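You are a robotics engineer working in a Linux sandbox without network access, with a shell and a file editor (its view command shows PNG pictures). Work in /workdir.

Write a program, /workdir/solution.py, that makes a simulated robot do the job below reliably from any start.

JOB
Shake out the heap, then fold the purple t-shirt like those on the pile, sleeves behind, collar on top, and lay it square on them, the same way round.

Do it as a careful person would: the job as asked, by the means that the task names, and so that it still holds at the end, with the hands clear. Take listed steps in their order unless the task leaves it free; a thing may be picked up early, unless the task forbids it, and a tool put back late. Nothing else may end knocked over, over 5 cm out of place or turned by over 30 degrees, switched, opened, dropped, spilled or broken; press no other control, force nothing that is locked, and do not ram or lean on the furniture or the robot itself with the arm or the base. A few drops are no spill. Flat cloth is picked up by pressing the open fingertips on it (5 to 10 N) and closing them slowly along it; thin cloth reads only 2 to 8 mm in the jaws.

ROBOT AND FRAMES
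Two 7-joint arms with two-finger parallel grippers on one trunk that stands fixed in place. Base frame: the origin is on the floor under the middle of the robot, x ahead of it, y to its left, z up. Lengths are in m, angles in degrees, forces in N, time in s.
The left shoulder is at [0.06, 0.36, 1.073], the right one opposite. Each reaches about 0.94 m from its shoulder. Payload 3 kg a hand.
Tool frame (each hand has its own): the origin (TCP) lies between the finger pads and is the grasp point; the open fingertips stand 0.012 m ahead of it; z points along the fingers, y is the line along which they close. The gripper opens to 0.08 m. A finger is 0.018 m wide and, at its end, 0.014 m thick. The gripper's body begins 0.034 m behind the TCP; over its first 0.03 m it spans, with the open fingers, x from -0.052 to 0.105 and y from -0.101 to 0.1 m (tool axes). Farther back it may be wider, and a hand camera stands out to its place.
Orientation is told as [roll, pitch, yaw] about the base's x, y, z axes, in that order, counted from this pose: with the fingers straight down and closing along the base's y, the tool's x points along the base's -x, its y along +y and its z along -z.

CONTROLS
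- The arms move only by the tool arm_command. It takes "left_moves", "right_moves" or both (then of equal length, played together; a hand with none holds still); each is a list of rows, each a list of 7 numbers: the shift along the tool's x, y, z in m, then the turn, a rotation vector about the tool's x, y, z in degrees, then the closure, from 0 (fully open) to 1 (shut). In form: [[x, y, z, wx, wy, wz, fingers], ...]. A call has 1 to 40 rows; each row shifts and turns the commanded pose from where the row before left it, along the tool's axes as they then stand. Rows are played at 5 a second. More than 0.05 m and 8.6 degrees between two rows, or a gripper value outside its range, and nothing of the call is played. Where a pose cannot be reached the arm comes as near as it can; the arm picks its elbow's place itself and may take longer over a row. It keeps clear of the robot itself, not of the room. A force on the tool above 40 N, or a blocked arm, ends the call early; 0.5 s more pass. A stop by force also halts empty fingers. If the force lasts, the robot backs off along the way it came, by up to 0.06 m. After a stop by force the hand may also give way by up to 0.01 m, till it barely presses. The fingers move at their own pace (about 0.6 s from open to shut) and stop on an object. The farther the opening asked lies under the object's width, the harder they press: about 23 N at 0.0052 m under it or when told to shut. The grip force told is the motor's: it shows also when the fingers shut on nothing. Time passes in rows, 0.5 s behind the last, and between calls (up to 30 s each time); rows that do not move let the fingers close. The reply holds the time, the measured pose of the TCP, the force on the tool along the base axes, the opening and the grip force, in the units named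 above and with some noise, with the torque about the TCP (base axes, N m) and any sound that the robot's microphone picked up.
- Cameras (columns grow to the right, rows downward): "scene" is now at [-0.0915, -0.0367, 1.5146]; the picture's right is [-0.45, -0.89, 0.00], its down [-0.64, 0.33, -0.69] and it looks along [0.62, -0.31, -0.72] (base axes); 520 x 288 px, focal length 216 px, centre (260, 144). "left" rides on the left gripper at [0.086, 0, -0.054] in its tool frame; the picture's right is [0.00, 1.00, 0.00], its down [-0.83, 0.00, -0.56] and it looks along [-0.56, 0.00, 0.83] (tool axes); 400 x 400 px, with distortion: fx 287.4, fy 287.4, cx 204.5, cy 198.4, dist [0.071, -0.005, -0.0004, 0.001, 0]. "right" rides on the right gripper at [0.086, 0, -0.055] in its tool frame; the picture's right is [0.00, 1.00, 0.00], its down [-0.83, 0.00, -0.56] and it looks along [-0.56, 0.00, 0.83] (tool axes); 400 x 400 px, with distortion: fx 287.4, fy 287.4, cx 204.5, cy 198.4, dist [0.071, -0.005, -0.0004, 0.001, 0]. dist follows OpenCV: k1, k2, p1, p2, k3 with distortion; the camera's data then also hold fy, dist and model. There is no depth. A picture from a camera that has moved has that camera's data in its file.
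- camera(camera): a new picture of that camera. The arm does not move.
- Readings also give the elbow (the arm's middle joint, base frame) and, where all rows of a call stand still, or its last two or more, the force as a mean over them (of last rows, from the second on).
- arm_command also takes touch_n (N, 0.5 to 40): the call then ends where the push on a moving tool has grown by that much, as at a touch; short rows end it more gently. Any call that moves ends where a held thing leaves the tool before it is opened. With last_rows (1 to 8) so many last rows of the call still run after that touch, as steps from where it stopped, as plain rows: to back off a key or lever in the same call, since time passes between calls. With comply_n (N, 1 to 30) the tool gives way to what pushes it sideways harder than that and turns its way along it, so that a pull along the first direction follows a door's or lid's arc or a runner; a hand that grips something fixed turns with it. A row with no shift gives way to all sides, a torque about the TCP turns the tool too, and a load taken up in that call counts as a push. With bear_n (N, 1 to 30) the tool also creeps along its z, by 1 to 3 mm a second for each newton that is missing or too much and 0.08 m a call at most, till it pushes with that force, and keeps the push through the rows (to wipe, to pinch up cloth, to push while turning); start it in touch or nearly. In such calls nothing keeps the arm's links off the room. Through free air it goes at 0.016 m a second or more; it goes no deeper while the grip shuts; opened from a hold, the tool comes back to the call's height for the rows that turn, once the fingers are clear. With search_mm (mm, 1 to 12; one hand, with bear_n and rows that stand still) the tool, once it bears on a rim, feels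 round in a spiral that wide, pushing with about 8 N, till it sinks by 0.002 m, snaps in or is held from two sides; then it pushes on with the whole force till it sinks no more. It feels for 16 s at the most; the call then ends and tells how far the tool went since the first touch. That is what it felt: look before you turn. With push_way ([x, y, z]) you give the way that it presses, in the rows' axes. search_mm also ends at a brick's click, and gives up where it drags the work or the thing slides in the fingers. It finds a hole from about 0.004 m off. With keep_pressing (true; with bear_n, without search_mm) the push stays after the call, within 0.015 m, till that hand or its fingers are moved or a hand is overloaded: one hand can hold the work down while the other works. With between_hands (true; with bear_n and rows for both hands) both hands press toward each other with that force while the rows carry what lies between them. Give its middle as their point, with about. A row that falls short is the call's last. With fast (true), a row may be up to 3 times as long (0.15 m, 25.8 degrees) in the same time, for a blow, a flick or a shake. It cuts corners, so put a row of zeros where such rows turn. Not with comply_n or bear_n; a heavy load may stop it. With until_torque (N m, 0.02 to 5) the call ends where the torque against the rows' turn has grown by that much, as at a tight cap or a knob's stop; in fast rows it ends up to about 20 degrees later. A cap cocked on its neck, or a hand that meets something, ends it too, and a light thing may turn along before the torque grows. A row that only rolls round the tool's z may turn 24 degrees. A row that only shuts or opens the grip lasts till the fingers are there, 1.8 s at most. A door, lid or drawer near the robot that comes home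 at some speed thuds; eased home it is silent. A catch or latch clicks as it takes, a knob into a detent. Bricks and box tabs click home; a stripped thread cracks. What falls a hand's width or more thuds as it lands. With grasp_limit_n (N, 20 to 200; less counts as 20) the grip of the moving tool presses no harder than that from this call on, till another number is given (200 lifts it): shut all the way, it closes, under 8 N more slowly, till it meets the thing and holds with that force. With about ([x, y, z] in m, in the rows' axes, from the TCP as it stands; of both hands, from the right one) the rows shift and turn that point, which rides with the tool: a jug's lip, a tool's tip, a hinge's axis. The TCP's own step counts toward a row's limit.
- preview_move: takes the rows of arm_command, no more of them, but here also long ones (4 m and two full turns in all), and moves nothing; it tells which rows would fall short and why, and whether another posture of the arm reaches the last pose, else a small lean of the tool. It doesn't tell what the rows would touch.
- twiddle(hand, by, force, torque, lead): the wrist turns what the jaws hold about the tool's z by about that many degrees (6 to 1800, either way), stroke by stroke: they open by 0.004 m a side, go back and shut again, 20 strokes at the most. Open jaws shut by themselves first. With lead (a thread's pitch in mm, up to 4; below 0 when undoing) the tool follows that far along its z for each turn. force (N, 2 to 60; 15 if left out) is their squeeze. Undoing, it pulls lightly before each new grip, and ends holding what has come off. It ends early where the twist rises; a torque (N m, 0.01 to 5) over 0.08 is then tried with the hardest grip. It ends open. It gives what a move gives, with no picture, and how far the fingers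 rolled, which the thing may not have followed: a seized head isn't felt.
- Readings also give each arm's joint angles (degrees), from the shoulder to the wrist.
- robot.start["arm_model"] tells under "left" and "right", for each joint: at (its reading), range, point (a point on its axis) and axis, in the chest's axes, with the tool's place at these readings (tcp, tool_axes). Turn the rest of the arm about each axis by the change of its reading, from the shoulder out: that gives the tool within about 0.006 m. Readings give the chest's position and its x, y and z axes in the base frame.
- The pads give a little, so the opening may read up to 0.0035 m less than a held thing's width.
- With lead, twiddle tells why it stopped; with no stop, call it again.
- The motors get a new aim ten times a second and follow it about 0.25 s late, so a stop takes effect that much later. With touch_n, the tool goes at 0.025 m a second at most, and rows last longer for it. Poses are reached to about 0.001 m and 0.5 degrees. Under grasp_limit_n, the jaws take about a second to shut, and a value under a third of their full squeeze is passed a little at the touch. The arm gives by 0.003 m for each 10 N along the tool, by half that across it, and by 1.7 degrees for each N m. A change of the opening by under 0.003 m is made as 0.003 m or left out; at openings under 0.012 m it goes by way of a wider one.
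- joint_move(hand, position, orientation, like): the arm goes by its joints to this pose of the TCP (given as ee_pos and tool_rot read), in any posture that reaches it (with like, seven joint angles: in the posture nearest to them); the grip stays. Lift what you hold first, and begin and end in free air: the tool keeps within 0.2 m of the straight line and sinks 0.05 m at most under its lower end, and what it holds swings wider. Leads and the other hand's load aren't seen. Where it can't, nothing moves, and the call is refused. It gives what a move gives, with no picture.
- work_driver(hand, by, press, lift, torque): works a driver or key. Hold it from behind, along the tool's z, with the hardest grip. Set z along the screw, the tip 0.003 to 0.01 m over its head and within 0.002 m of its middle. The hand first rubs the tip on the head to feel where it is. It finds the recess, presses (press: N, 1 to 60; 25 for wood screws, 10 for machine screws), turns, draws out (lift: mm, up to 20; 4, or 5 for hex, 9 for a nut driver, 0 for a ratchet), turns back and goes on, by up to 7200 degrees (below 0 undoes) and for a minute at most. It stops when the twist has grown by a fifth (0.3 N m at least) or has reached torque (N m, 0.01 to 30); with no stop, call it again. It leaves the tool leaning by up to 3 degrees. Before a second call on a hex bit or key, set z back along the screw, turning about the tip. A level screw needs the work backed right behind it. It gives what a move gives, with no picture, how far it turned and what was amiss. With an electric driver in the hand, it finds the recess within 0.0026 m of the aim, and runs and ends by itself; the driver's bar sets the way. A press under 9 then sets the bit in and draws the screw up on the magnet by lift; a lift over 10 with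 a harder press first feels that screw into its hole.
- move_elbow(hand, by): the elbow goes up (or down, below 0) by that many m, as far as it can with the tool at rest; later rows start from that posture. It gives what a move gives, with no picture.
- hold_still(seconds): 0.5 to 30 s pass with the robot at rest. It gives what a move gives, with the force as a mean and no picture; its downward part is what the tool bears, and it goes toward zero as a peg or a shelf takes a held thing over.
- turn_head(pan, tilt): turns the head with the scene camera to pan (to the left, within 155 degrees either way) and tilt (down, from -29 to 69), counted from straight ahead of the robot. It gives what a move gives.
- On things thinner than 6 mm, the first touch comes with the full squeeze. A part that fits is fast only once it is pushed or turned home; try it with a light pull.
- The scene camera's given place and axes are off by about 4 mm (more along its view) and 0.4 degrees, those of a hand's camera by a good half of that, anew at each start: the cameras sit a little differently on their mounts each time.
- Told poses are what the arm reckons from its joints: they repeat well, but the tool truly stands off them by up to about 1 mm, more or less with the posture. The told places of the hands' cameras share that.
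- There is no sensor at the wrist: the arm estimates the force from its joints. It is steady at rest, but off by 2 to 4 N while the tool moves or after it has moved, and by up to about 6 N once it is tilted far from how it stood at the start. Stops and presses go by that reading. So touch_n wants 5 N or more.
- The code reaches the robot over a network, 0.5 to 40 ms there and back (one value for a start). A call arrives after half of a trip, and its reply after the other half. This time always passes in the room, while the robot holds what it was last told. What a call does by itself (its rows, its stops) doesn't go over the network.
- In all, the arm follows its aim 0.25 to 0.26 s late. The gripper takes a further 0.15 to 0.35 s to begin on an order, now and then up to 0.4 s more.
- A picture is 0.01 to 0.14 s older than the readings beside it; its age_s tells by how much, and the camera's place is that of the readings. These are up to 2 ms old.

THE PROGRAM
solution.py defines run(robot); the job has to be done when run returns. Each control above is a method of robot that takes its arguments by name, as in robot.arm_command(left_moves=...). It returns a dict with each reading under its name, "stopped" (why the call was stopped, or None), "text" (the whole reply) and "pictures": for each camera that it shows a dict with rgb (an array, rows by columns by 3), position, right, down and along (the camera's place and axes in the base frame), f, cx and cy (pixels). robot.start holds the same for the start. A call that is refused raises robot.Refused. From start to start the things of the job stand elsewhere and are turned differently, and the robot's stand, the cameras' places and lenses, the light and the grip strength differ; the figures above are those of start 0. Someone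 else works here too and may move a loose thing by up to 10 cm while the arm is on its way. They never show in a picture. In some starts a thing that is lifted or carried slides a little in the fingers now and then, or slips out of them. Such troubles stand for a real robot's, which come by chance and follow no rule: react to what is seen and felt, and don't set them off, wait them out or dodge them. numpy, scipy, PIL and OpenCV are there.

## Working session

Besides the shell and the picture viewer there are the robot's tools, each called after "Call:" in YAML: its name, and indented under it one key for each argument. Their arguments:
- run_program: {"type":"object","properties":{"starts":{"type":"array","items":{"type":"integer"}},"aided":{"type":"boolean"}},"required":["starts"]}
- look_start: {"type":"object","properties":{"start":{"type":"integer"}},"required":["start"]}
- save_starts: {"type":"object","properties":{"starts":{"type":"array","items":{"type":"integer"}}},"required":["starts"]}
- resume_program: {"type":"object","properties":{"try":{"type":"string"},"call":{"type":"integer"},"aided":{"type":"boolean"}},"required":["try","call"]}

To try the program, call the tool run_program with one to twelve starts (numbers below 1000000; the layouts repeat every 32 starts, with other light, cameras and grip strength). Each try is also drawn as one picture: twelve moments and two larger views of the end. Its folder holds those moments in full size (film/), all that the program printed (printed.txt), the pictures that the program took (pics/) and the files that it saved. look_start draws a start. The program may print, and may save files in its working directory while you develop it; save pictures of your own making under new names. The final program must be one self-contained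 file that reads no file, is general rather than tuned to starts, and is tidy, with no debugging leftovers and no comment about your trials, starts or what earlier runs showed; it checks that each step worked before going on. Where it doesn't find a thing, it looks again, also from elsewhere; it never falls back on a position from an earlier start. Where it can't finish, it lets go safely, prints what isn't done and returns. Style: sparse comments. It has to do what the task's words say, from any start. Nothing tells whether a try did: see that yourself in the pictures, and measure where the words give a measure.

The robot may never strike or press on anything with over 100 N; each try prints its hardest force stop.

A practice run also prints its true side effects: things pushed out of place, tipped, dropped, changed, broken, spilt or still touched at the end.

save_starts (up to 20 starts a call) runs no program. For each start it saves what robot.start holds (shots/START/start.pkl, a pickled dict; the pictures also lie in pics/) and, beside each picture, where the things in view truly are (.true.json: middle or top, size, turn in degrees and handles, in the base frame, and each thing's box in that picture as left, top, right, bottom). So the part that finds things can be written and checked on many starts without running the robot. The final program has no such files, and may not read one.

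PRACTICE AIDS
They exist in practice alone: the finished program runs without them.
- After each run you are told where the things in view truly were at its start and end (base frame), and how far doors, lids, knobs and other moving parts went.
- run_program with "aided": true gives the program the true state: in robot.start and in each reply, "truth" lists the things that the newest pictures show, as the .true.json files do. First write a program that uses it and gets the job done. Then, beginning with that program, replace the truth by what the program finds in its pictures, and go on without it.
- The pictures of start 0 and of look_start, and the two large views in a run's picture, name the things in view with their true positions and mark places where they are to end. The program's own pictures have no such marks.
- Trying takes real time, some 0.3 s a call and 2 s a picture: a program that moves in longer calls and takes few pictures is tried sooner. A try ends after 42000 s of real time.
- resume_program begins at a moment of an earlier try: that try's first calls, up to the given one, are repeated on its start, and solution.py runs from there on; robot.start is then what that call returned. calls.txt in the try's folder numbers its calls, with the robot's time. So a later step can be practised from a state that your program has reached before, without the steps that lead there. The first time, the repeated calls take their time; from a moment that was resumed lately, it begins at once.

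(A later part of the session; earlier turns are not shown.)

```bash
cd /workdir && cut -c1-260 runs/013_start4/trace.txt
```

```text
1 1.4 survey 
    l [0.4492,0.0405,1.2] [0,15,-0] F [-0.1,0.2,0.3] w 0.0801 0.1 e [0.11,0.32,1.39] q [33,-2,3,101,9,94,35]
    r [0.5798,-0.6398,1.2] [0,15,0] F [-0.9,0.6,0.8] w 0.0801 0.1 e [0.21,-0.42,1.36] q [-18,16,-10,77,-4,101,-28]
2 1.4 look<survey ['left']
    T [[0.548,-0.233,0.744],[0.686,-0.227,0.743],[0.623,-0.339,0.745],[0.604,-0.184,0.743]] [0.827,-0.222,0.751] 0.13
3 3.4 survey 
    l [0.5327,0.0482,0.7845] [0,0,0] F [-1.4,0.6,-0.8] w 0.0801 0.0 e [0.26,0.23,1.3] q [34,31,-0,122,0,26,34]
    r [0.5801,-0.64,1.2] [0,15,0] F [-0.4,-0.9,0.2] w 0.0801 0.1 e [0.21,-0.42,1.36] q [-18,16,-10,77,-4,100,-28]
4 6.9 survey stopped in row 15 (left hand): the force on the tool changed by as much as was asked; the commanded pose now lies on the row's line, as far along as the tool got
    l [0.533,0.048,0.755] [0,0,0] F [0.1,0.4,0.1] w 0.0801 0.0 e [0.27,0.22,1.28] q [34,36,-0,121,0,24,34]
    r [0.58,-0.6396,1.2] [0,15,0] F [-0.4,-0.7,0.4] w 0.0801 0.0 e [0.21,-0.42,1.36] q [-18,16,-10,77,-4,100,-28]
5 6.9 look<survey ['right']
    T [[0.548,-0.233,0.744],[0.686,-0.227,0.743],[0.623,-0.339,0.745],[0.604,-0.184,0.743]] [0.827,-0.222,0.751] 0.13
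6 8.2 survey 
    l [0.533,0.048,0.755] [0,0,0] F [0.3,0.5,0.2] w 0.0801 0.0 e [0.27,0.22,1.28] q [34,36,-0,121,0,24,34]
    r [0.58,-0.6397,1.2] [0,15,0] F [-0.4,-0.8,0.3] w 0.0801 0.0 e [0.21,-0.42,1.36] q [-18,16,-10,77,-4,100,-28]
7 9.8 survey 
    l [0.5334,0.0478,0.8746] [0,0,0] F [-0.7,0.2,-1.2] w 0.0801 0.2 e [0.21,0.26,1.34] q [34,20,-0,124,-0,37,34]
    r [0.5801,-0.6397,1.2] [0,15,0] F [0.4,-0.3,0.7] w 0.0801 0.0 e [0.21,-0.42,1.36] q [-18,16,-10,77,-4,100,-28]
# survey 0.7423 Frame([0.4486,0.1457],2.2) Frame([0.7369,-0.5732],3.8) [0.342,0.2715]
8 15.8 push<park_pile 
    l [0.5334,0.0483,0.8748] [0,0,0] F [-0.9,0.2,-1.2] w 0.0801 0.1 e [0.21,0.26,1.34] q [34,20,-0,124,-0,37,34]
    r [0.7321,-0.5674,0.8746] [0,0,-84] F [0.3,-0.1,1.1] w 0.0801 0.0 e [0.32,-0.41,1.26] q [-9,41,-10,89,9,51,62]
9 17.1 see_pile<park_pile 
    l [0.5335,0.0478,0.8748] [0,0,0] F [-0.9,-0.3,-1.1] w 0.0801 0.0 e [0.21,0.26,1.34] q [34,20,-0,124,-0,37,34]
    r [0.6437,-0.6878,1.123] [-0,8,-29] F [-0.1,0,0.7] w 0.0801 0.1 e [0.26,-0.46,1.31] q [-25,28,-6,71,3,89,-2]
10 17.1 look<see_pile<park_pile ['right']
    T [[0.548,-0.233,0.744],[0.686,-0.227,0.743],[0.623,-0.339,0.745],[0.604,-0.184,0.743]] [0.827,-0.222,0.751] 0.13
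    P y [0.762, -0.744, 0.771] 7.0
    P t [0.768, -0.738, 0.751] 5.0
# pile Frame([0.7524,-0.7489],6.2) Frame([0.7534,-0.7402],7.8) [0.3392,0.2701]
11 19.4 overview<pick_up 
    l [0.5536,0.0114,1.192] [-0,8,2] F [-0.3,-0.1,-0.6] w 0.0801 0.0 e [0.18,0.28,1.36] q [32,12,2,84,4,90,36]
    r [0.5715,-0.4303,1.192] [0,8,2] F [-0.2,-0.6,0.3] w 0.0801 0.1 e [0.12,-0.37,1.39] q [-12,-3,4,103,-1,88,-9]
12 19.4 look<view<overview ['left']
    T [[0.548,-0.233,0.744],[0.686,-0.227,0.743],[0.623,-0.339,0.745],[0.604,-0.184,0.743]] [0.827,-0.222,0.751] 0.13
13 19.4 look<view<overview ['right']
    T [[0.548,-0.233,0.744],[0.686,-0.227,0.743],[0.623,-0.339,0.745],[0.604,-0.184,0.743]] [0.827,-0.222,0.751] 0.13
14 22.4 pick_up 
    l [0.4651,0.2275,1.044] [0,0,-50] F [-1.5,-0.4,-0.8] w 0.0801 0.0 e [0.04,0.38,1.4] q [27,-19,-9,143,-4,56,-29]
    r [0.7103,-0.2565,0.7869] [0,-0,0] F [0,-0.6,5.7] w 0.0801 0.1 e [0.33,-0.34,1.25] q [1,43,9,101,-10,37,15]
15 24.1 grip<pick_up 
    l [0.4649,0.2278,1.044] [0,0,-50] F [-0.5,-0.9,-1] w 0.0801 0.1 e [0.04,0.38,1.4] q [27,-19,-9,143,-4,56,-29]
    r [0.7102,-0.256,0.7846] [-0,-0,0] F [-0.1,0.4,3.9] w 0.0197 10.5 e [0.33,-0.34,1.25] q [1,43,9,101,-10,37,15]
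16 28.4  
    l [0.4648,0.2279,1.044] [0,0,-50] F [-0.6,1.2,-0.8] w 0.0801 0.2 e [0.04,0.38,1.4] q [27,-19,-9,143,-4,56,-29]
    r [0.9516,-0.1856,0.9411] [0,-53,10] F [-0.2,1.5,-0.2] w 0.0151 25.0 e [0.38,-0.31,1.13] q [8,65,3,56,-14,5,12]
17 30.2 release 
    l [0.4648,0.2277,1.044] [0,0,-50] F [-0.6,0.4,-1.1] w 0.0801 0.0 e [0.04,0.38,1.4] q [27,-19,-9,143,-4,56,-29]
    r [0.9522,-0.1861,1.021] [0,-53,10] F [-0.6,1.7,0] w 0.0401 0.0 e [0.37,-0.32,1.17] q [6,58,7,59,-17,11,12]
18 33.3 soft 
    l [0.5503,0.1344,1.482] [-0,-25,-58] F [-0.5,-0.2,-0.2] w 0.0801 0.0 e [0.14,0.33,1.39] q [30,0,-11,62,16,98,-34]
    r [0.5743,-0.4738,1.483] [-10,-27,67] F [0.7,1.9,0] w 0.0401 0.0 e [0.15,-0.41,1.38] q [-54,4,33,57,25,106,-76]
# real 11.6
19 35.5 soft 
    l [0.4188,0.1497,1.242] [0,-25,-58] F [-1.5,0.6,-0.7] w 0.0801 0.0 e [-0.05,0.44,1.37] q [33,-39,-5,137,10,60,-33]
    r [0.4409,-0.4601,1.244] [0,-25,62] F [0.6,0.7,0] w 0.0401 0.0 e [0.02,-0.25,1.38] q [-57,-34,22,125,36,93,-102]
# real 1.341
20 37.7 soft 
    l [0.5486,0.1348,1.483] [-0,-25,-58] F [-1.3,-0.1,-1] w 0.0801 0.1 e [0.14,0.34,1.39] q [32,-0,-14,63,16,97,-35]
    r [0.5723,-0.4744,1.482] [-10,-27,66] F [1.5,-0.4,0.9] w 0.0401 0.0 e [0.15,-0.41,1.38] q [-53,4,32,58,25,106,-76]
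# real 1.545
21 40.2 soft<overview<fold_across 
    l [0.5542,0.0105,1.192] [0,8,2] F [-1.1,-0.3,-1.1] w 0.0801 0.1 e [0.18,0.27,1.36] q [38,13,-5,82,6,91,35]
    r [0.5724,-0.4307,1.192] [-0,8,2] F [-0.6,0.5,1.2] w 0.0801 0.1 e [0.13,-0.36,1.39] q [-47,-4,38,103,1,88,-11]
# real 1.511
22 40.2 look<view<view ['left']
    T [[0.953,-0.169,0.743],[1.013,-0.175,0.831],[0.981,-0.279,0.743],[0.95,-0.175,0.743]] [1.077,-0.225,0.764] 0.11
23 40.2 look<view<view ['right']
    T [[0.953,-0.169,0.743],[1.013,-0.175,0.831],[0.981,-0.279,0.743],[0.95,-0.175,0.743]] [1.077,-0.225,0.764] 0.11
# strip {left:[-0.1172,0.0192],right:[0.1199,0.0188]} {left:[-0.1169,0.6498],right:[0.1182,0.6493]} 0.597
24 43.3 soft<pinch<fold_across 
    l [0.478,0.0856,0.7609] [0,-6,-25] F [-0.7,-1.4,0.5] w 0.05 0.0 e [0.24,0.23,1.31] q [38,28,-3,138,4,8,6]
    r [0.7121,0.1079,0.7641] [0,-12,35] F [0.7,1.1,1.3] w 0.05 0.0 e [0.36,-0.23,1.1] q [16,72,32,61,-42,45,18]
# real 2.07
25 46.0 soft<grip<pinch 
    l [0.4781,0.0854,0.7558] [1,-6,-25] F [0.9,-4.7,3.8] w 0.0 19.3 e [0.24,0.22,1.31] q [39,29,-4,138,4,7,7]
    r [0.7136,0.1087,0.7553] [0,-12,35] F [-1.3,0.2,6.3] w 0.0 19.4 e [0.36,-0.22,1.1] q [17,74,32,59,-42,45,17]
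# real 2.097
26 49.1 soft<fold_across 
    l [0.4694,0.1745,1.12] [-1,-6,-24] F [-1.3,0.9,-2] w 0.0 18.9 e [0.03,0.4,1.4] q [34,-23,-9,136,-3,60,3]
    r [0.7073,0.1906,1.12] [2,-29,34] F [-0.3,0.5,-0.8] w 0.0 19.1 e [0.31,-0.21,1.23] q [20,50,39,54,-36,55,18]
# real 1.952
27 49.1 look<fold_across ['scene']
    T [[0.953,-0.169,0.743],[1.013,-0.175,0.831],[0.981,-0.279,0.743],[0.95,-0.175,0.743]] [1.077,-0.225,0.764] 0.11
28 49.9 soft<fold_across 
    l [0.4707,0.1709,1.113] [-1,-6,-24] F [-0.1,0,-0.7] w 0.0 19.4 e [0.03,0.39,1.4] q [34,-22,-9,137,-3,59,3]
    r [0.7076,0.1798,1.096] [2,-26,35] F [-0.9,0.6,0] w 0.0 19.9 e [0.31,-0.22,1.23] q [19,50,39,57,-35,56,18]
    ! left hand out of reach, approached as far as the arm can: row 1 (row 1: the arm would meet the other arm; short by 0.02 m and 0.0 degrees)
# real 0.586
29 49.9 look<fold_across ['scene']
    T [[0.953,-0.169,0.743],[1.013,-0.175,0.831],[0.981,-0.279,0.743],[0.95,-0.175,0.743]] [1.077,-0.225,0.764] 0.11
30 51.6 soft<release<fold_across 
    l [0.4703,0.1713,1.145] [-1,-6,-24] F [-0.7,0,-1.4] w 0.0399 0.1 e [0.03,0.4,1.4] q [34,-23,-8,133,-3,64,3]
    r [0.7078,0.1798,1.141] [2,-26,35] F [-0.1,1.4,0.8] w 0.0399 0.1 e [0.31,-0.21,1.22] q [22,51,39,48,-34,62,15]
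    ! left hand out of reach, approached as far as the arm can: row 5 (row 5: the arm would meet the other arm; short by 0.013 m and 0.0 degrees)
# real 1.087
31 54.2 soft<overview<stack 
    l [0.5532,0.0309,1.192] [-0,8,2] F [-0.8,-0.1,-0.8] w 0.0801 0.1 e [0.18,0.29,1.37] q [35,10,-3,86,5,90,34]
    r [0.5699,-0.3506,1.195] [-0,8,2] F [0,0.3,1.2] w 0.0801 0.0 e [0.12,-0.34,1.39] q [-37,-5,36,103,2,89,-3]
# real 1.545
32 54.2 look<view<view ['left']
    T [[0.953,-0.169,0.743],[1.013,-0.175,0.831],[0.981,-0.279,0.743],[0.95,-0.175,0.743]] [1.077,-0.225,0.764] 0.11
33 54.2 look<view<view ['right']
    T [[0.953,-0.169,0.743],[1.013,-0.175,0.831],[0.981,-0.279,0.743],[0.95,-0.175,0.743]] [1.077,-0.225,0.764] 0.11
# packet {left:[-0.1173,-0.0009],right:[0.1197,-0.0013]} {left:[-0.1185,0.2962],right:[0.1183,0.2979]} 0.3616
34 56.5 soft<stack 
    l [0.4664,0.2247,1.042] [0,-0,-50] F [-0.2,-0.6,-0.7] w 0.0801 0.1 e [0.05,0.39,1.4] q [33,-19,-14,143,-6,55,-27]
    r [0.5697,-0.3507,1.195] [-0,8,2] F [-0.8,1,1.2] w 0.0801 0.0 e [0.12,-0.34,1.39] q [-37,-5,36,103,2,89,-3]
# real 1.254
# handy 0.856 Frame([0.5911,-0.4241],26.0)
35 58.9 soft<see_pile<fetch_pile 
    l [0.4665,0.2248,1.042] [0,-0,-50] F [0.5,-0.8,-0.6] w 0.0801 0.0 e [0.05,0.39,1.4] q [33,-19,-14,143,-6,55,-27]
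    r [0.6433,-0.6787,1.122] [0,8,-29] F [0,0.2,1.3] w 0.0801 0.1 e [0.23,-0.49,1.32] q [-48,28,26,73,-11,90,6]
# real 1.348
36 58.9 look<see_pile<fetch_pile ['right']
    T [[0.953,-0.169,0.743],[1.013,-0.175,0.831],[0.981,-0.279,0.743],[0.95,-0.175,0.743]] [1.077,-0.225,0.764] 0.11
    P y [0.762, -0.744, 0.771] 7.0
    P t [0.768, -0.738, 0.751] 5.0
# pile Frame([0.7534,-0.7402],7.8) Frame([0.7561,-0.7417],8.3) [0.341,0.2719]
# plan [[90,0.1945,154.1],[90,0.1669,-73.42]] 0.0062
37 61.6 soft<drag<fetch_pile 
    l [0.4665,0.2248,1.042] [0,-0,-50] F [-1.3,-0.2,-0.8] w 0.0801 0.1 e [0.05,0.39,1.4] q [33,-19,-14,143,-6,55,-27]
    r [0.7314,-0.7113,0.7974] [0,-0,-28] F [0.2,0.8,1.6] w 0.0801 0.1 e [0.32,-0.54,1.16] q [-41,60,20,68,-21,55,9]
# real 1.495
38 65.3 soft<drag<fetch_pile 
    l [0.4665,0.2248,1.042] [0,-0,-50] F [-1.1,-0.1,-0.8] w 0.0801 0.2 e [0.05,0.39,1.4] q [33,-19,-14,143,-6,55,-27]
    r [0.6162,-0.5689,0.7903] [0,-0,-28] F [1.5,-3.2,6] w 0.0801 0.1 e [0.26,-0.5,1.28] q [-41,36,20,116,-22,31,22]
# real 5.475
39 66.2 soft<drag<fetch_pile 
    l [0.4664,0.225,1.042] [0,-0,-50] F [-1,-0.6,-0.8] w 0.0801 0.0 e [0.05,0.39,1.4] q [33,-19,-14,143,-6,55,-27]
    r [0.615,-0.5676,0.8476] [0,-0,-28] F [0.6,1.8,0.8] w 0.0801 0.3 e [0.24,-0.49,1.31] q [-43,29,23,118,-18,37,19]
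# real 1.076
40 67.5 soft<see_pile<fetch_pile 
    l [0.4667,0.2247,1.042] [0,-0,-50] F [0,0,-0.7] w 0.0801 0.1 e [0.05,0.39,1.4] q [33,-19,-14,143,-6,55,-27]
    r [0.546,-0.573,1.122] [0,8,-24] F [0.8,0.7,-0.2] w 0.0801 0.1 e [0.14,-0.39,1.39] q [-50,-0,26,110,0,78,-0]
# real 0.9854
41 67.5 look<see_pile<fetch_pile ['right']
    T [[0.953,-0.169,0.743],[1.013,-0.175,0.831],[0.981,-0.279,0.743],[0.95,-0.175,0.743]] [1.077,-0.225,0.764] 0.11
    P y [0.657, -0.617, 0.771] 5.0
    P t [0.665, -0.615, 0.751] 3.0
# pile Frame([0.66,-0.6225],8.3) Frame([0.6468,-0.6137],6.0) [0.3389,0.2692]
# plan [[90,0.1076,108.3],[90,0.0909,91.68]] 0.004
42 73.9 soft<push<fetch_pile 
    l [0.4668,0.2245,1.042] [0,-0,-50] F [-0.9,-0.8,-0.3] w 0.0801 0.1 e [0.05,0.39,1.4] q [33,-19,-14,143,-6,55,-27]
    r [0.6692,-0.5868,0.8733] [0,-0,116] F [0.7,0.6,-0.8] w 0.0801 0.0 e [0.24,-0.54,1.28] q [-55,39,39,103,-32,50,-117]
# real 5.633
43 76.3 soft<see_pile<fetch_pile 
    l [0.4666,0.2248,1.042] [0,-0,-50] F [0,-0.4,-0.8] w 0.0801 0.0 e [0.05,0.39,1.4] q [33,-19,-14,143,-6,55,-27]
    r [0.4659,-0.4105,1.124] [0,8,-6] F [-0.5,0.3,-0.1] w 0.0801 0.0 e [0.05,-0.24,1.38] q [-58,-31,43,131,19,81,-18]
# real 1.561
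44 76.3 look<see_pile<fetch_pile ['right']
    T [[0.953,-0.169,0.743],[1.013,-0.175,0.831],[0.981,-0.279,0.743],[0.95,-0.175,0.743]] [1.077,-0.225,0.764] 0.11
    P y [0.598, -0.422, 0.771] 27.0
    P t [0.602, -0.43, 0.751] 26.0
# pile Frame([0.5911,-0.4241],26.0) Frame([0.5892,-0.4213],27.9) [0.3396,0.2713]
45 78.7 soft<overview<stack 
    l [0.5525,0.0304,1.192] [0,8,2] F [-1.4,0.2,-1.5] w 0.0801 0.1 e [0.18,0.28,1.37] q [36,10,-4,86,5,90,34]
    r [0.5679,-0.3505,1.192] [-0,8,2] F [-0.5,-0.2,0.6] w 0.0801 0.0 e [0.12,-0.32,1.39] q [-60,-9,57,104,7,88,-7]
# real 1.3
46 78.7 look<view<view ['left']
    T [[0.953,-0.169,0.743],[1.013,-0.175,0.831],[0.981,-0.279,0.743],[0.95,-0.175,0.743]] [1.077,-0.225,0.764] 0.11
    P y [0.598, -0.422, 0.771] 27.0
    P t [0.602, -0.43, 0.751] 26.0
47 78.7 look<view<view ['right']
    T [[0.953,-0.169,0.743],[1.013,-0.175,0.831],[0.981,-0.279,0.743],[0.95,-0.175,0.743]] [1.077,-0.225,0.764] 0.11
    P y [0.598, -0.422, 0.771] 27.0
    P t [0.602, -0.43, 0.751] 26.0
48 81.6 soft<pinch<stack stopped in row 11 (left hand): the force on the tool passed its limit at 58 N (the readings are from after the stop); the commanded pose is now the measured one
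    l [0.4772,0.1043,0.7806] [0,-6,-25] F [-0.2,-0.4,-0.8] w 0.049 0.1 e [0.23,0.25,1.33] q [35,24,-3,142,2,9,5]
    r [0.7071,0.1262,0.7771] [0,-17,35] F [0.8,0.8,-1.1] w 0.049 0.1 e [0.36,-0.24,1.11] q [14,71,36,64,-50,40,24]
    ! stops so far: 1, the hardest at 58 N
# real 1.75
49 84.3 soft<grip<pinch 
    l [0.478,0.1032,0.7773] [1,-6,-25] F [0.4,-0.5,5.5] w 0.0 19.7 e [0.23,0.24,1.33] q [37,25,-5,141,1,8,7]
    r [0.7105,0.1274,0.7633] [0,-17,35] F [-0.4,1.3,0.9] w 0.0 19.1 e [0.36,-0.23,1.1] q [15,74,36,61,-50,40,23]
    ! stops so far: 1, the hardest at 58 N
# real 1.877
50 86.3 soft<stack 
    l [0.4817,0.061,0.91] [-0,-5,-25] F [0.3,0.6,-1.5] w 0.0 19.3 e [0.16,0.29,1.37] q [39,8,-3,137,-0,30,11]
    r [0.7159,0.0689,0.9236] [-0,-14,35] F [0.4,0.7,-1.2] w 0.0 19.7 e [0.35,-0.29,1.21] q [3,54,44,76,-44,51,19]
    ! left hand out of reach, approached as far as the arm can: row 7 (row 7: the arm would meet the other arm; short by 0.025 m and 0.0 degrees)
    ! stops so far: 1, the hardest at 58 N
# real 1.458
51 86.3 look<stack ['scene']
    T [[0.953,-0.169,0.743],[1.013,-0.175,0.831],[0.981,-0.279,0.743],[0.95,-0.175,0.743]] [1.077,-0.225,0.764] 0.11
52 93.1 soft<stack 
    l [0.3899,-0.3917,0.8081] [-1,-13,-62] F [-0.3,0.1,-1.3] w 0.0 19.2 e [0.2,0.07,1.13] q [62,65,7,58,-9,44,8]
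    r [0.5011,-0.6006,0.8103] [-0,0,-32] F [1.6,0.2,0.7] w 0.0 19.5 e [0.19,-0.51,1.33] q [-60,24,29,135,-27,26,23]
    ! stops so far: 1, the hardest at 58 N
# real 4.04
53 93.1 look<stack ['scene']
    T [[0.953,-0.169,0.743],[1.013,-0.175,0.831],[0.981,-0.279,0.743],[0.95,-0.175,0.743]] [1.077,-0.225,0.764] 0.11
    P y [0.598, -0.422, 0.771] 27.0
    P t [0.602, -0.43, 0.751] 26.0
54 94.9 soft<release<stack 
    l [0.3906,-0.3915,0.8868] [-1,-13,-62] F [-0.7,-0.3,-1.1] w 0.0399 0.1 e [0.2,0.08,1.17] q [61,57,8,61,-9,49,8]
    r [0.5004,-0.6007,0.8906] [-0,0,-32] F [1.1,-0.2,-0.1] w 0.0399 0.0 e [0.15,-0.46,1.37] q [-69,12,39,137,-14,35,14]
    ! stops so far: 1, the hardest at 58 N
# real 1.039
55 97.9 soft<stack 
    l [0.4642,0.2266,1.043] [0,0,-50] F [-0.9,-2,-0.7] w 0.0782 0.1 e [0.04,0.38,1.4] q [27,-19,-9,144,-4,56,-29]
    r [0.5384,-0.4204,1.163] [-0,18,0] F [-1.8,-0.1,0.8] w 0.078 0.1 e [0.13,-0.35,1.39] q [-56,-4,49,105,0,95,-8]
    ! stops so far: 1, the hardest at 58 N
# real 1.921
56 97.9 look<view<view ['right']
    T [[0.953,-0.169,0.743],[1.013,-0.175,0.831],[0.981,-0.279,0.743],[0.95,-0.175,0.743]] [1.077,-0.225,0.764] 0.11
    P y [0.598, -0.422, 0.771] 27.0
    P t [0.602, -0.43, 0.751] 26.0
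# return [[-90,0.1016,-101.7],[-90,0.0734,-73.73],[0,0.0908,-91.02]]
57 101.7 soft<push<return_pile stopped in row 15 (right hand): the force on the tool passed its limit at 40 N (the readings are from after the stop); the commanded pose is now the measured one
    l [0.4642,0.2259,1.043] [0,0,-50] F [-0.7,-0.2,-0.8] w 0.0782 0.1 e [0.04,0.38,1.4] q [27,-19,-9,143,-4,56,-29]
    r [0.5362,-0.303,0.7663] [-0,-25,-65] F [0.5,1.6,0.5] w 0.078 0.1 e [0.21,-0.14,1.27] q [-112,-43,134,140,26,10,70]
    ! stops so far: 2, the hardest at 58 N
# real 2.752
58 104.0 soft<return_pile 
    l [0.4641,0.2261,1.043] [-0,0,-50] F [0.3,-0.5,-2.3] w 0.0782 0.1 e [0.04,0.38,1.4] q [27,-19,-9,143,-4,56,-29]
    r [0.5466,-0.5855,1.162] [0,15,-0] F [0.2,1.4,0.1] w 0.078 0.0 e [0.15,-0.44,1.38] q [-81,9,63,97,-13,93,-16]
    ! stops so far: 2, the hardest at 58 N
# real 1.91
59 104.0 look<view<view ['right']
    T [[0.953,-0.169,0.743],[1.013,-0.175,0.831],[0.981,-0.279,0.743],[0.95,-0.175,0.743]] [1.077,-0.225,0.764] 0.11
    P y [0.62, -0.469, 0.771] 29.0
    P t [0.61, -0.446, 0.751] 24.0
60 108.9 soft<push<return_pile 
    l [0.4642,0.2258,1.043] [-0,0,-50] F [0.1,-0.6,-0.9] w 0.0782 0.2 e [0.04,0.38,1.4] q [27,-19,-9,143,-4,56,-29]
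    r [0.5149,-0.5886,0.8737] [0,-25,4] F [1.9,0.1,-0.2] w 0.078 0.0 e [0.18,-0.45,1.37] q [-53,13,30,143,55,6,-82]
    ! stops so far: 2, the hardest at 58 N
# real 4.118
61 111.4 soft<return_pile 
    l [0.4639,0.226,1.043] [-0,0,-50] F [-0.2,0.9,-0.1] w 0.0782 0.2 e [0.04,0.38,1.4] q [27,-19,-9,143,-4,56,-29]
    r [0.636,-0.5721,1.162] [-0,15,0] F [-0.1,0.8,0.5] w 0.078 0.0 e [0.24,-0.43,1.34] q [-25,21,8,75,-8,98,-17]
    ! stops so far: 2, the hardest at 58 N
# real 1.638
62 111.4 look<view<view ['right']
    T [[0.953,-0.169,0.743],[1.013,-0.175,0.831],[0.981,-0.279,0.743],[0.95,-0.175,0.743]] [1.077,-0.225,0.764] 0.11
    P y [0.692, -0.417, 0.771] 35.0
    P t [0.667, -0.403, 0.751] 30.0
```

```bash
cd /workdir && grep -v "^    T" runs/013_start0/trace.txt | cut -c1-220 | awk '/^2[4-9] |^3[0-3] /{p=1} /^3[4-9] /{p=0} p' ; grep -E "^# (pile|plan|handy|survey|return)|^    P" runs/013_start0/trace.txt; echo; grep -E "^# (pile|plan|handy|survey|return)|^    P|!|stopped" runs/013_start9/trace.txt | cut -c1-220; grep -A3 -E "^(49|58) " runs/013_start9/trace.txt | cut -c1-220
```

```text
24 39.3 soft<pinch<fold_across 
    l [0.4917,0.0377,0.7627] [-0,-6,-32] F [1.8,0.7,0.5] w 0.0502 0.1 e [0.25,0.23,1.3] q [34,31,2,131,-6,12,10]
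    r [0.7276,0.0301,0.7629] [0,-6,28] F [-0.1,0.9,1.1] w 0.0502 0.1 e [0.37,-0.27,1.12] q [8,69,34,66,-42,50,20]
# real 2.208
25 42.0 soft<grip<pinch 
    l [0.4918,0.0381,0.7572] [0,-6,-32] F [-0.2,1.7,6.8] w 0.0 17.7 e [0.26,0.22,1.3] q [34,32,2,131,-6,11,9]
    r [0.7287,0.0301,0.7579] [0,-6,28] F [2.1,-0.9,4.1] w 0.0 17.8 e [0.37,-0.27,1.12] q [9,70,34,65,-42,50,20]
# real 2.18
26 45.0 soft<fold_across 
    l [0.4945,0.1204,1.122] [-0,-6,-32] F [0.7,-2.2,-0.4] w 0.0 18.5 e [0.06,0.36,1.4] q [26,-14,2,128,1,60,-4]
    r [0.7307,0.1123,1.123] [2,-21,28] F [-0.8,0.4,0.4] w 0.0 18.2 e [0.32,-0.24,1.24] q [13,48,42,55,-35,65,20]
# real 2.072
27 45.0 look<fold_across ['scene']
28 48.7 soft<fold_across 
    l [0.4854,-0.2134,0.7786] [0,-6,-32] F [0,-0.4,0.3] w 0.0 17.5 e [0.25,0.13,1.21] q [48,50,6,89,-12,36,30]
    r [0.7234,-0.2201,0.779] [0,-6,28] F [0,1.5,0.4] w 0.0 17.9 e [0.35,-0.42,1.21] q [-20,52,34,98,-42,37,7]
# real 3.333
29 48.7 look<fold_across ['scene']
30 50.5 soft<release<fold_across 
    l [0.4859,-0.2132,0.8592] [-0,-6,-32] F [0.5,-0.9,0.1] w 0.0399 0.1 e [0.24,0.16,1.26] q [47,41,8,92,-11,42,29]
    r [0.7235,-0.2201,0.8589] [0,-6,28] F [0.5,0.3,-0.9] w 0.0399 0.1 e [0.32,-0.42,1.26] q [-24,44,39,101,-36,42,4]
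# real 1.218
31 51.8 soft<overview<stack 
    l [0.494,-0.1933,0.8945] [-0,-4,-29] F [1.5,-0.2,-1.2] w 0.0502 0.1 e [0.22,0.16,1.28] q [50,36,2,94,-4,46,26]
    r [0.6741,-0.2658,0.9428] [1,-3,20] F [1.3,-0.7,-1] w 0.0502 0.1 e [0.26,-0.45,1.32] q [-41,31,54,112,-31,50,8]
    ! left hand out of reach, approached as far as the arm can: row 2 (row 2: the arm would meet the other arm; short by 0.056 m and 4.0 degrees)
# real 0.9059
32 52.6 raise_elbows<overview<stack 
    l [0.4938,-0.1936,0.8956] [-0,-4,-29] F [-0.1,-0.6,-0.7] w 0.0502 0.2 e [0.22,0.16,1.28] q [50,36,2,94,-4,46,26]
    r [0.674,-0.2662,0.9429] [1,-3,20] F [0.6,-0.9,0.1] w 0.0502 0.0 e [0.26,-0.45,1.32] q [-41,32,54,111,-30,50,8]
    ! right hand out of reach, approached as far as the arm can: row 1
33 52.6 look<view<view ['left']
# survey 0.7443 Frame([0.4698,0.0994],-4.8) Frame([0.7101,-0.7921],-3.4) [0.3476,0.2776]
    P y [0.72, -0.823, 0.773] 0.0
    P t [0.726, -0.822, 0.753] -3.0
# pile Frame([0.7087,-0.8312],-0.8) Frame([0.713,-0.826],0.0) [0.346,0.276]
# handy 0.8948 Frame([0.5921,-0.4827],23.0)
    P y [0.72, -0.823, 0.773] 0.0
    P t [0.726, -0.822, 0.753] -3.0
# pile Frame([0.713,-0.826],0.0) Frame([0.713,-0.825],0.0) [0.346,0.274]
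# plan [[90,0.2007,141.5],[90,0.1662,-32.3]] 0.006
    P y [0.635, -0.657, 0.773] -1.0
    P t [0.654, -0.685, 0.753] -4.0
# pile Frame([0.6388,-0.6772],0.0) Frame([0.6234,-0.6567],-0.8) [0.3433,0.2723]
# plan [[90,0.0155,18.65],[90,0.1627,144.5]] 0.0044
    P y [0.589, -0.458, 0.773] 26.0
    P t [0.614, -0.485, 0.753] 23.0
# pile Frame([0.5921,-0.4827],23.0) Frame([0.5796,-0.462],25.9) [0.3459,0.2735]
# plan [[90,0,-0.0098],[90,0,-0.0093]] 0.0257
    P y [0.589, -0.458, 0.773] 26.0
    P t [0.614, -0.485, 0.753] 23.0
# pile Frame([0.5845,-0.4597],25.0) Frame([0.5778,-0.4614],25.8) [0.345,0.2724]
# plan [[90,0,-0.0069],[90,0,-0.0064]] 0.0269
    P y [0.589, -0.458, 0.773] 26.0
    P t [0.614, -0.485, 0.753] 23.0
# pile Frame([0.5837,-0.4586],24.8) Frame([0.5788,-0.4616],25.4) [0.3462,0.2732]
# plan [[90,0,-0.0027],[90,0,-0.0026]] 0.026
    P y [0.589, -0.458, 0.773] 26.0
    P t [0.614, -0.485, 0.753] 23.0
# pile Frame([0.5838,-0.4592],24.5) Frame([0.5793,-0.461],25.6) [0.3461,0.273]
# plan [[90,0,-0.0047],[90,0,-0.0045]] 0.0264
    P y [0.589, -0.458, 0.773] 26.0
    P t [0.614, -0.485, 0.753] 23.0
# pile Frame([0.5839,-0.4588],24.8) Frame([0.5779,-0.4615],25.8) [0.3451,0.2723]

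4 6.9 survey stopped in row 16 (left hand): the force on the tool changed by as much as was asked; the commanded pose now lies on the row's line, as far along as the tool got
# survey 0.7383 Frame([0.462,0.128],-3.2) Frame([0.6761,-0.6807],-13.5) [0.3464,0.2768]
    P y [0.677, -0.787, 0.768] 2.0
    P t [0.682, -0.784, 0.747] -1.0
# pile Frame([0.6635,-0.793],0.7) Frame([0.6701,-0.7896],3.2) [0.345,0.2761]
# handy 0.8694 Frame([0.5792,-0.4546],23.0)
    P y [0.677, -0.787, 0.768] 2.0
    P t [0.682, -0.784, 0.747] -1.0
# pile Frame([0.6701,-0.7896],3.2) Frame([0.6703,-0.7898],3.2) [0.3448,0.2766]
# plan [[90,0.1817,79.8],[90,0.1675,31.61]] 0.0052
    P y [0.638, -0.652, 0.768] 0.0
    P t [0.643, -0.651, 0.747] -3.0
# pile Frame([0.6365,-0.667],3.2) Frame([0.6283,-0.6527],0.8) [0.3416,0.2742]
# plan [[90,0.1383,136.6],[90,0.0673,48.06]] 0.0042
    P y [0.581, -0.455, 0.768] 26.0
    P t [0.581, -0.466, 0.747] 24.0
# pile Frame([0.5792,-0.4546],23.0) Frame([0.5742,-0.4565],25.5) [0.3443,0.2738]
    ! right hand out of reach, approached as far as the arm can: row 1
    P y [0.581, -0.455, 0.768] 26.0
    P y [0.581, -0.455, 0.768] 26.0
49 81.0 soft<pinch<stack stopped in row 11 (left hand): the force on the tool passed its limit at 65 N (the readings are from after the stop); the commanded pose is now the measured one
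    ! stops so far: 1, the hardest at 65 N
    ! stops so far: 1, the hardest at 65 N
    ! left hand out of reach, approached as far as the arm can: row 10 (row 10: the arm would meet the other arm; short by 0.036 m and 1.0 degrees)
    ! stops so far: 1, the hardest at 65 N
    ! stops so far: 1, the hardest at 65 N
    P t [0.581, -0.466, 0.747] 24.0
    P y [0.581, -0.455, 0.768] 26.0
    ! stops so far: 1, the hardest at 65 N
    ! stops so far: 1, the hardest at 65 N
    P y [0.581, -0.455, 0.768] 26.0
    P t [0.581, -0.466, 0.747] 24.0
# return [[-90,0.1962,-160],[-90,0.0209,-27.57],[0,0.0724,-95.23]]
58 102.9 soft<push<return_pile stopped in row 17 (right hand): the force on the tool passed its limit at 40 N (the readings are from after the stop); the commanded pose is now the measured one
    ! stops so far: 2, the hardest at 65 N
    ! stops so far: 2, the hardest at 65 N
    P y [0.607, -0.541, 0.768] 20.0
    P t [0.6, -0.51, 0.747] 15.0
    ! stops so far: 2, the hardest at 65 N
    ! stops so far: 2, the hardest at 65 N
    P y [0.678, -0.52, 0.768] 24.0
49 81.0 soft<pinch<stack stopped in row 11 (left hand): the force on the tool passed its limit at 65 N (the readings are from after the stop); the commanded pose is now the measured one
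    l [0.4892,0.0848,0.7734] [0,-6,-30] F [0,-0.8,0.3] w 0.049 0.0 e [0.24,0.24,1.32] q [32,27,0,137,-5,10,6]
    r [0.7173,0.085,0.7684] [0,-12,30] F [1.6,-0.1,-0.8] w 0.0517 0.1 e [0.36,-0.25,1.11] q [12,71,36,64,-47,46,24]
    ! stops so far: 1, the hardest at 65 N
--
58 102.9 soft<push<return_pile stopped in row 17 (right hand): the force on the tool passed its limit at 40 N (the readings are from after the stop); the commanded pose is now the measured one
    l [0.4856,0.2066,1.038] [0,-0,-50] F [0.1,-1.9,0.1] w 0.0783 0.0 e [0.06,0.36,1.4] q [19,-14,1,140,0,55,-31]
    r [0.5561,-0.3625,0.7637] [0,-25,-75] F [0,0.9,-0.3] w 0.078 0.0 e [0.25,-0.17,1.26] q [-122,-43,135,137,18,12,78]
    ! stops so far: 2, the hardest at 65 N
```

```bash
cd /workdir && ls runs/013_start4 runs/013_start4/pics runs/013_start4/film; cat mont.py; cat mk.sh; cat swiv.py
```

```text
runs/013_start4:
calls.txt
film
film.png
pics
printed.txt
solution.py
trace.txt
v013.jpg
v023.jpg
v033.jpg
v047.jpg
v056.jpg
v059.jpg
v062.jpg

runs/013_start4/film:
00_0s.png
01_16s.png
02_28s.png
03_36s.png
04_49s.png
05_50s.png
06_62s.png
07_74s.png
08_86s.png
09_93s.png
10_102s.png
11_111s.png

runs/013_start4/pics:
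000_left.json
000_left.png
000_right.json
000_right.png
000_scene.json
000_scene.png
002_left.json
002_left.png
006_right.json
006_right.png
012_right.json
012_right.png
014_left.json
014_left.png
015_right.json
015_right.png
027_left.json
027_left.png
028_right.json
028_right.png
034_scene.json
034_scene.png
036_scene.json
036_scene.png
039_left.json
039_left.png
040_right.json
040_right.png
044_right.json
044_right.png
051_right.json
051_right.png
055_right.json
055_right.png
057_left.json
057_left.png
058_right.json
058_right.png
063_scene.json
063_scene.png
066_scene.json
066_scene.png
069_right.json
069_right.png
073_right.json
073_right.png
077_right.json
077_right.png
import sys,cv2,numpy as np
def mont(fs,out,cols,scale=1.0):
    ims=[cv2.imread(f) if isinstance(f,str) else f for f in fs]
    ims=[cv2.resize(i,None,fx=scale,fy=scale,interpolation=cv2.INTER_CUBIC if scale>1 else cv2.INTER_AREA) for i in ims]
    h=max(i.shape[0] for i in ims);w=max(i.shape[1] for i in ims)
    rows=(len(ims)+cols-1)//cols
    M=np.zeros((rows*h,cols*w,3),np.uint8)
    for k,i in enumerate(ims):
        M[k//cols*h:k//cols*h+i.shape[0],k%cols*w:k%cols*w+i.shape[1]]=i
        if isinstance(fs[k],str): cv2.putText(M,fs[k][-24:-4],(k%cols*w+3,k//cols*h+12),0,0.4,(0,0,255),1)
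    cv2.imwrite(out,M)
if __name__=='__main__':
    mont(sys.argv[4:],sys.argv[1],int(sys.argv[2]),float(sys.argv[3]))
cd /workdir; for s in "$@"; do python3 mock.py $s > /tmp/m$s 2>&1 & done; wait; for s in "$@"; do echo == $s; tail -n 25 /tmp/m$s; grep -h '^#' mock/$s/trace.txt | grep 'packet\|handy\|plan' | cut -c1-150; done
from tools import *
import pickle,re
AM=pickle.load(open('shots/0/start.pkl','rb'))['arm_model']
def fk(hand,q):
    m=AM[hand]; P=np.array(m['point']+[m['tcp']],float); A=np.array(m['axis'],float)
    for i in range(7):
        R=Rot.from_rotvec(A[i]*(q[i]-m['at'][i]),degrees=True); P[i+1:]=R.apply(P[i+1:]-P[i])+P[i]
        if i<6: A[i+1:]=R.apply(A[i+1:])
    return P+[0,0,1.073]
if __name__=='__main__':
  for run in sys.argv[1:]:
    out={'l':[],'r':[]}
    for l in open(run+'/trace.txt'):
        if re.match(r'\d+ ',l): call=int(l.split()[0])
        if l.startswith('    l ') or l.startswith('    r '):
            h={'l':'left','r':'right'}[l[4]]; P=fk(h,eval(l.split()[-1])); a=unit(P[4]-P[0]); e=P[3]-P[0]; s=unit(np.cross(UP,a)); 
            sw=np.degrees(np.arctan2(e@s,e@np.cross(a,s)))
            if not out[l[4]] or abs(sw-out[l[4]][-1][1])>9: out[l[4]].append((call,int(sw)))
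    print(run); [print(' ',k,' '.join('%d:%d'%x for x in v)) for k,v in out.items()]
```

View /workdir/runs/013_start4/film.png

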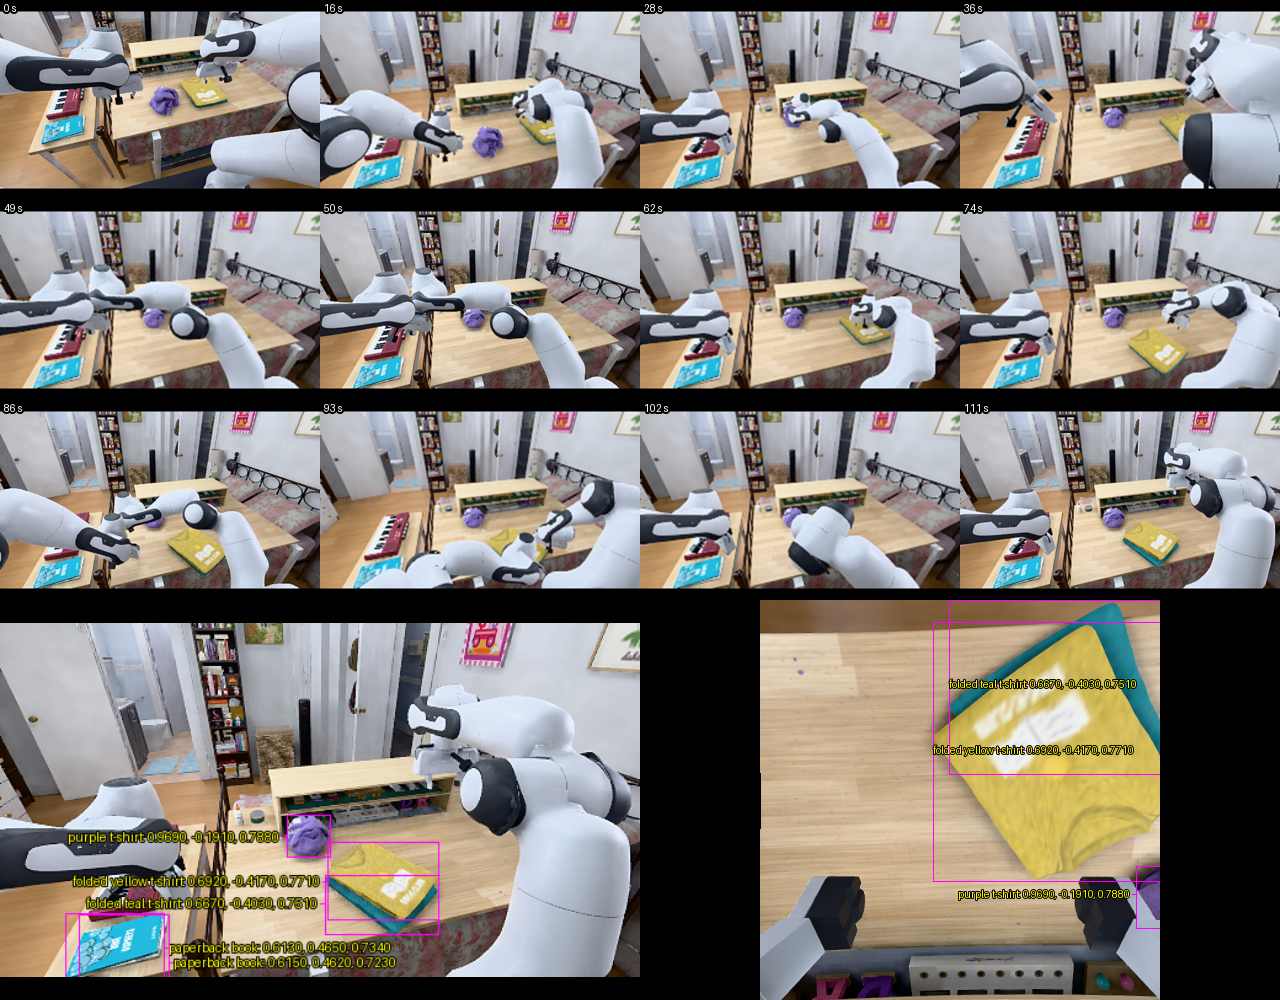

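```bash
cd /workdir && cat tools.py; python3 mont.py pics/m.png 3 1.3 runs/013_start4/pics/002_left.png runs/013_start4/pics/014_left.png runs/013_start4/pics/000_left.png; grep -B3 -A3 "raise_elbows" runs/013_start9/trace.txt | cut -c1-200
```

```text
import json,glob,sys,numpy as np,cv2
from mont import mont
exec(open('/workdir/dev/base.py').read())
exec(open('/workdir/dev/vis.py').read())
def load(f,w=0.08):
    f=f.replace('.png','')
    p=json.load(open(f+'.json'))
    for k in ('position','right','down','along','dist'):
        if k in p: p[k]=np.array(p[k],float)
    p['rgb']=cv2.imread(f+'.png')[...,::-1].copy()
    if 'dist' in p:
        y=p['right'];z=-0.5632*p['down']+0.8264*p['along'];x=np.cross(y,z);R=np.column_stack([x,y,z])
        p['tcp']=p['position']-R@[0.086,0,-0.054]
        p['fingers']=finger_corners(p['tcp'],R,w)
    return p
def wall(p,x,y0=0.45,y1=-0.65,z0=1.6,z1=0.7,res=0.002):
    Z,Y=np.meshgrid(np.arange(z0,z1,-res),np.arange(y0,y1,-res),indexing='ij')
    uv=project(p,np.stack([Z*0+x,Y,Z],-1)).astype(np.float32)
    return cv2.remap(p['rgb'][...,::-1],uv[...,0],uv[...,1],cv2.INTER_CUBIC)
def top(p,z,x0=1.1,x1=0.3,y0=0.3,y1=-0.95,res=0.002,grid=True):
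    X,Y=np.meshgrid(np.arange(x0,x1,-res),np.arange(y0,y1,-res),indexing='ij')
    uv=project(p,np.stack([X,Y,X*0+z],-1)).astype(np.float32)
    im=cv2.remap(p['rgb'][...,::-1],uv[...,0],uv[...,1],cv2.INTER_CUBIC)
    if grid:
        for x in np.arange(0,1.3,0.1):
            for y in np.arange(-1.2,0.5,0.1):
                cv2.circle(im,(int(round((y0-y)/res)),int(round((x0-x)/res))),2 if abs(y)<1e-6 or abs(x-0.5)<1e-6 else 1,(0,0,255),-1)
    return im
exec(open('/workdir/dev/shirt.py').read())
    l [0.554,0.0021,1.188] [0,8,-3] F [0.4,-0.9,-0.9] w 0.0799 0.0 e [0.19,0.27,1.36] q [33,14,2,81,4,92,32]
    r [0.5339,-0.3764,1.19] [0,8,-3] F [0.5,0.6,0.4] w 0.0797 0.0 e [0.1,-0.24,1.38] q [-75,-26,61,110,20,91,-17]
# real 0.9106
46 78.0 raise_elbows<overview<stack 
    l [0.5543,0.0026,1.188] [-0,8,-3] F [1.1,-1.6,0] w 0.0799 0.1 e [0.19,0.27,1.36] q [33,14,2,81,4,92,31]
    r [0.5336,-0.3766,1.188] [0,8,-3] F [1.2,0.9,-0.1] w 0.0797 0.0 e [0.09,-0.29,1.39] q [-59,-17,49,111,12,88,-10]
    ! right hand out of reach, approached as far as the arm can: row 1
```

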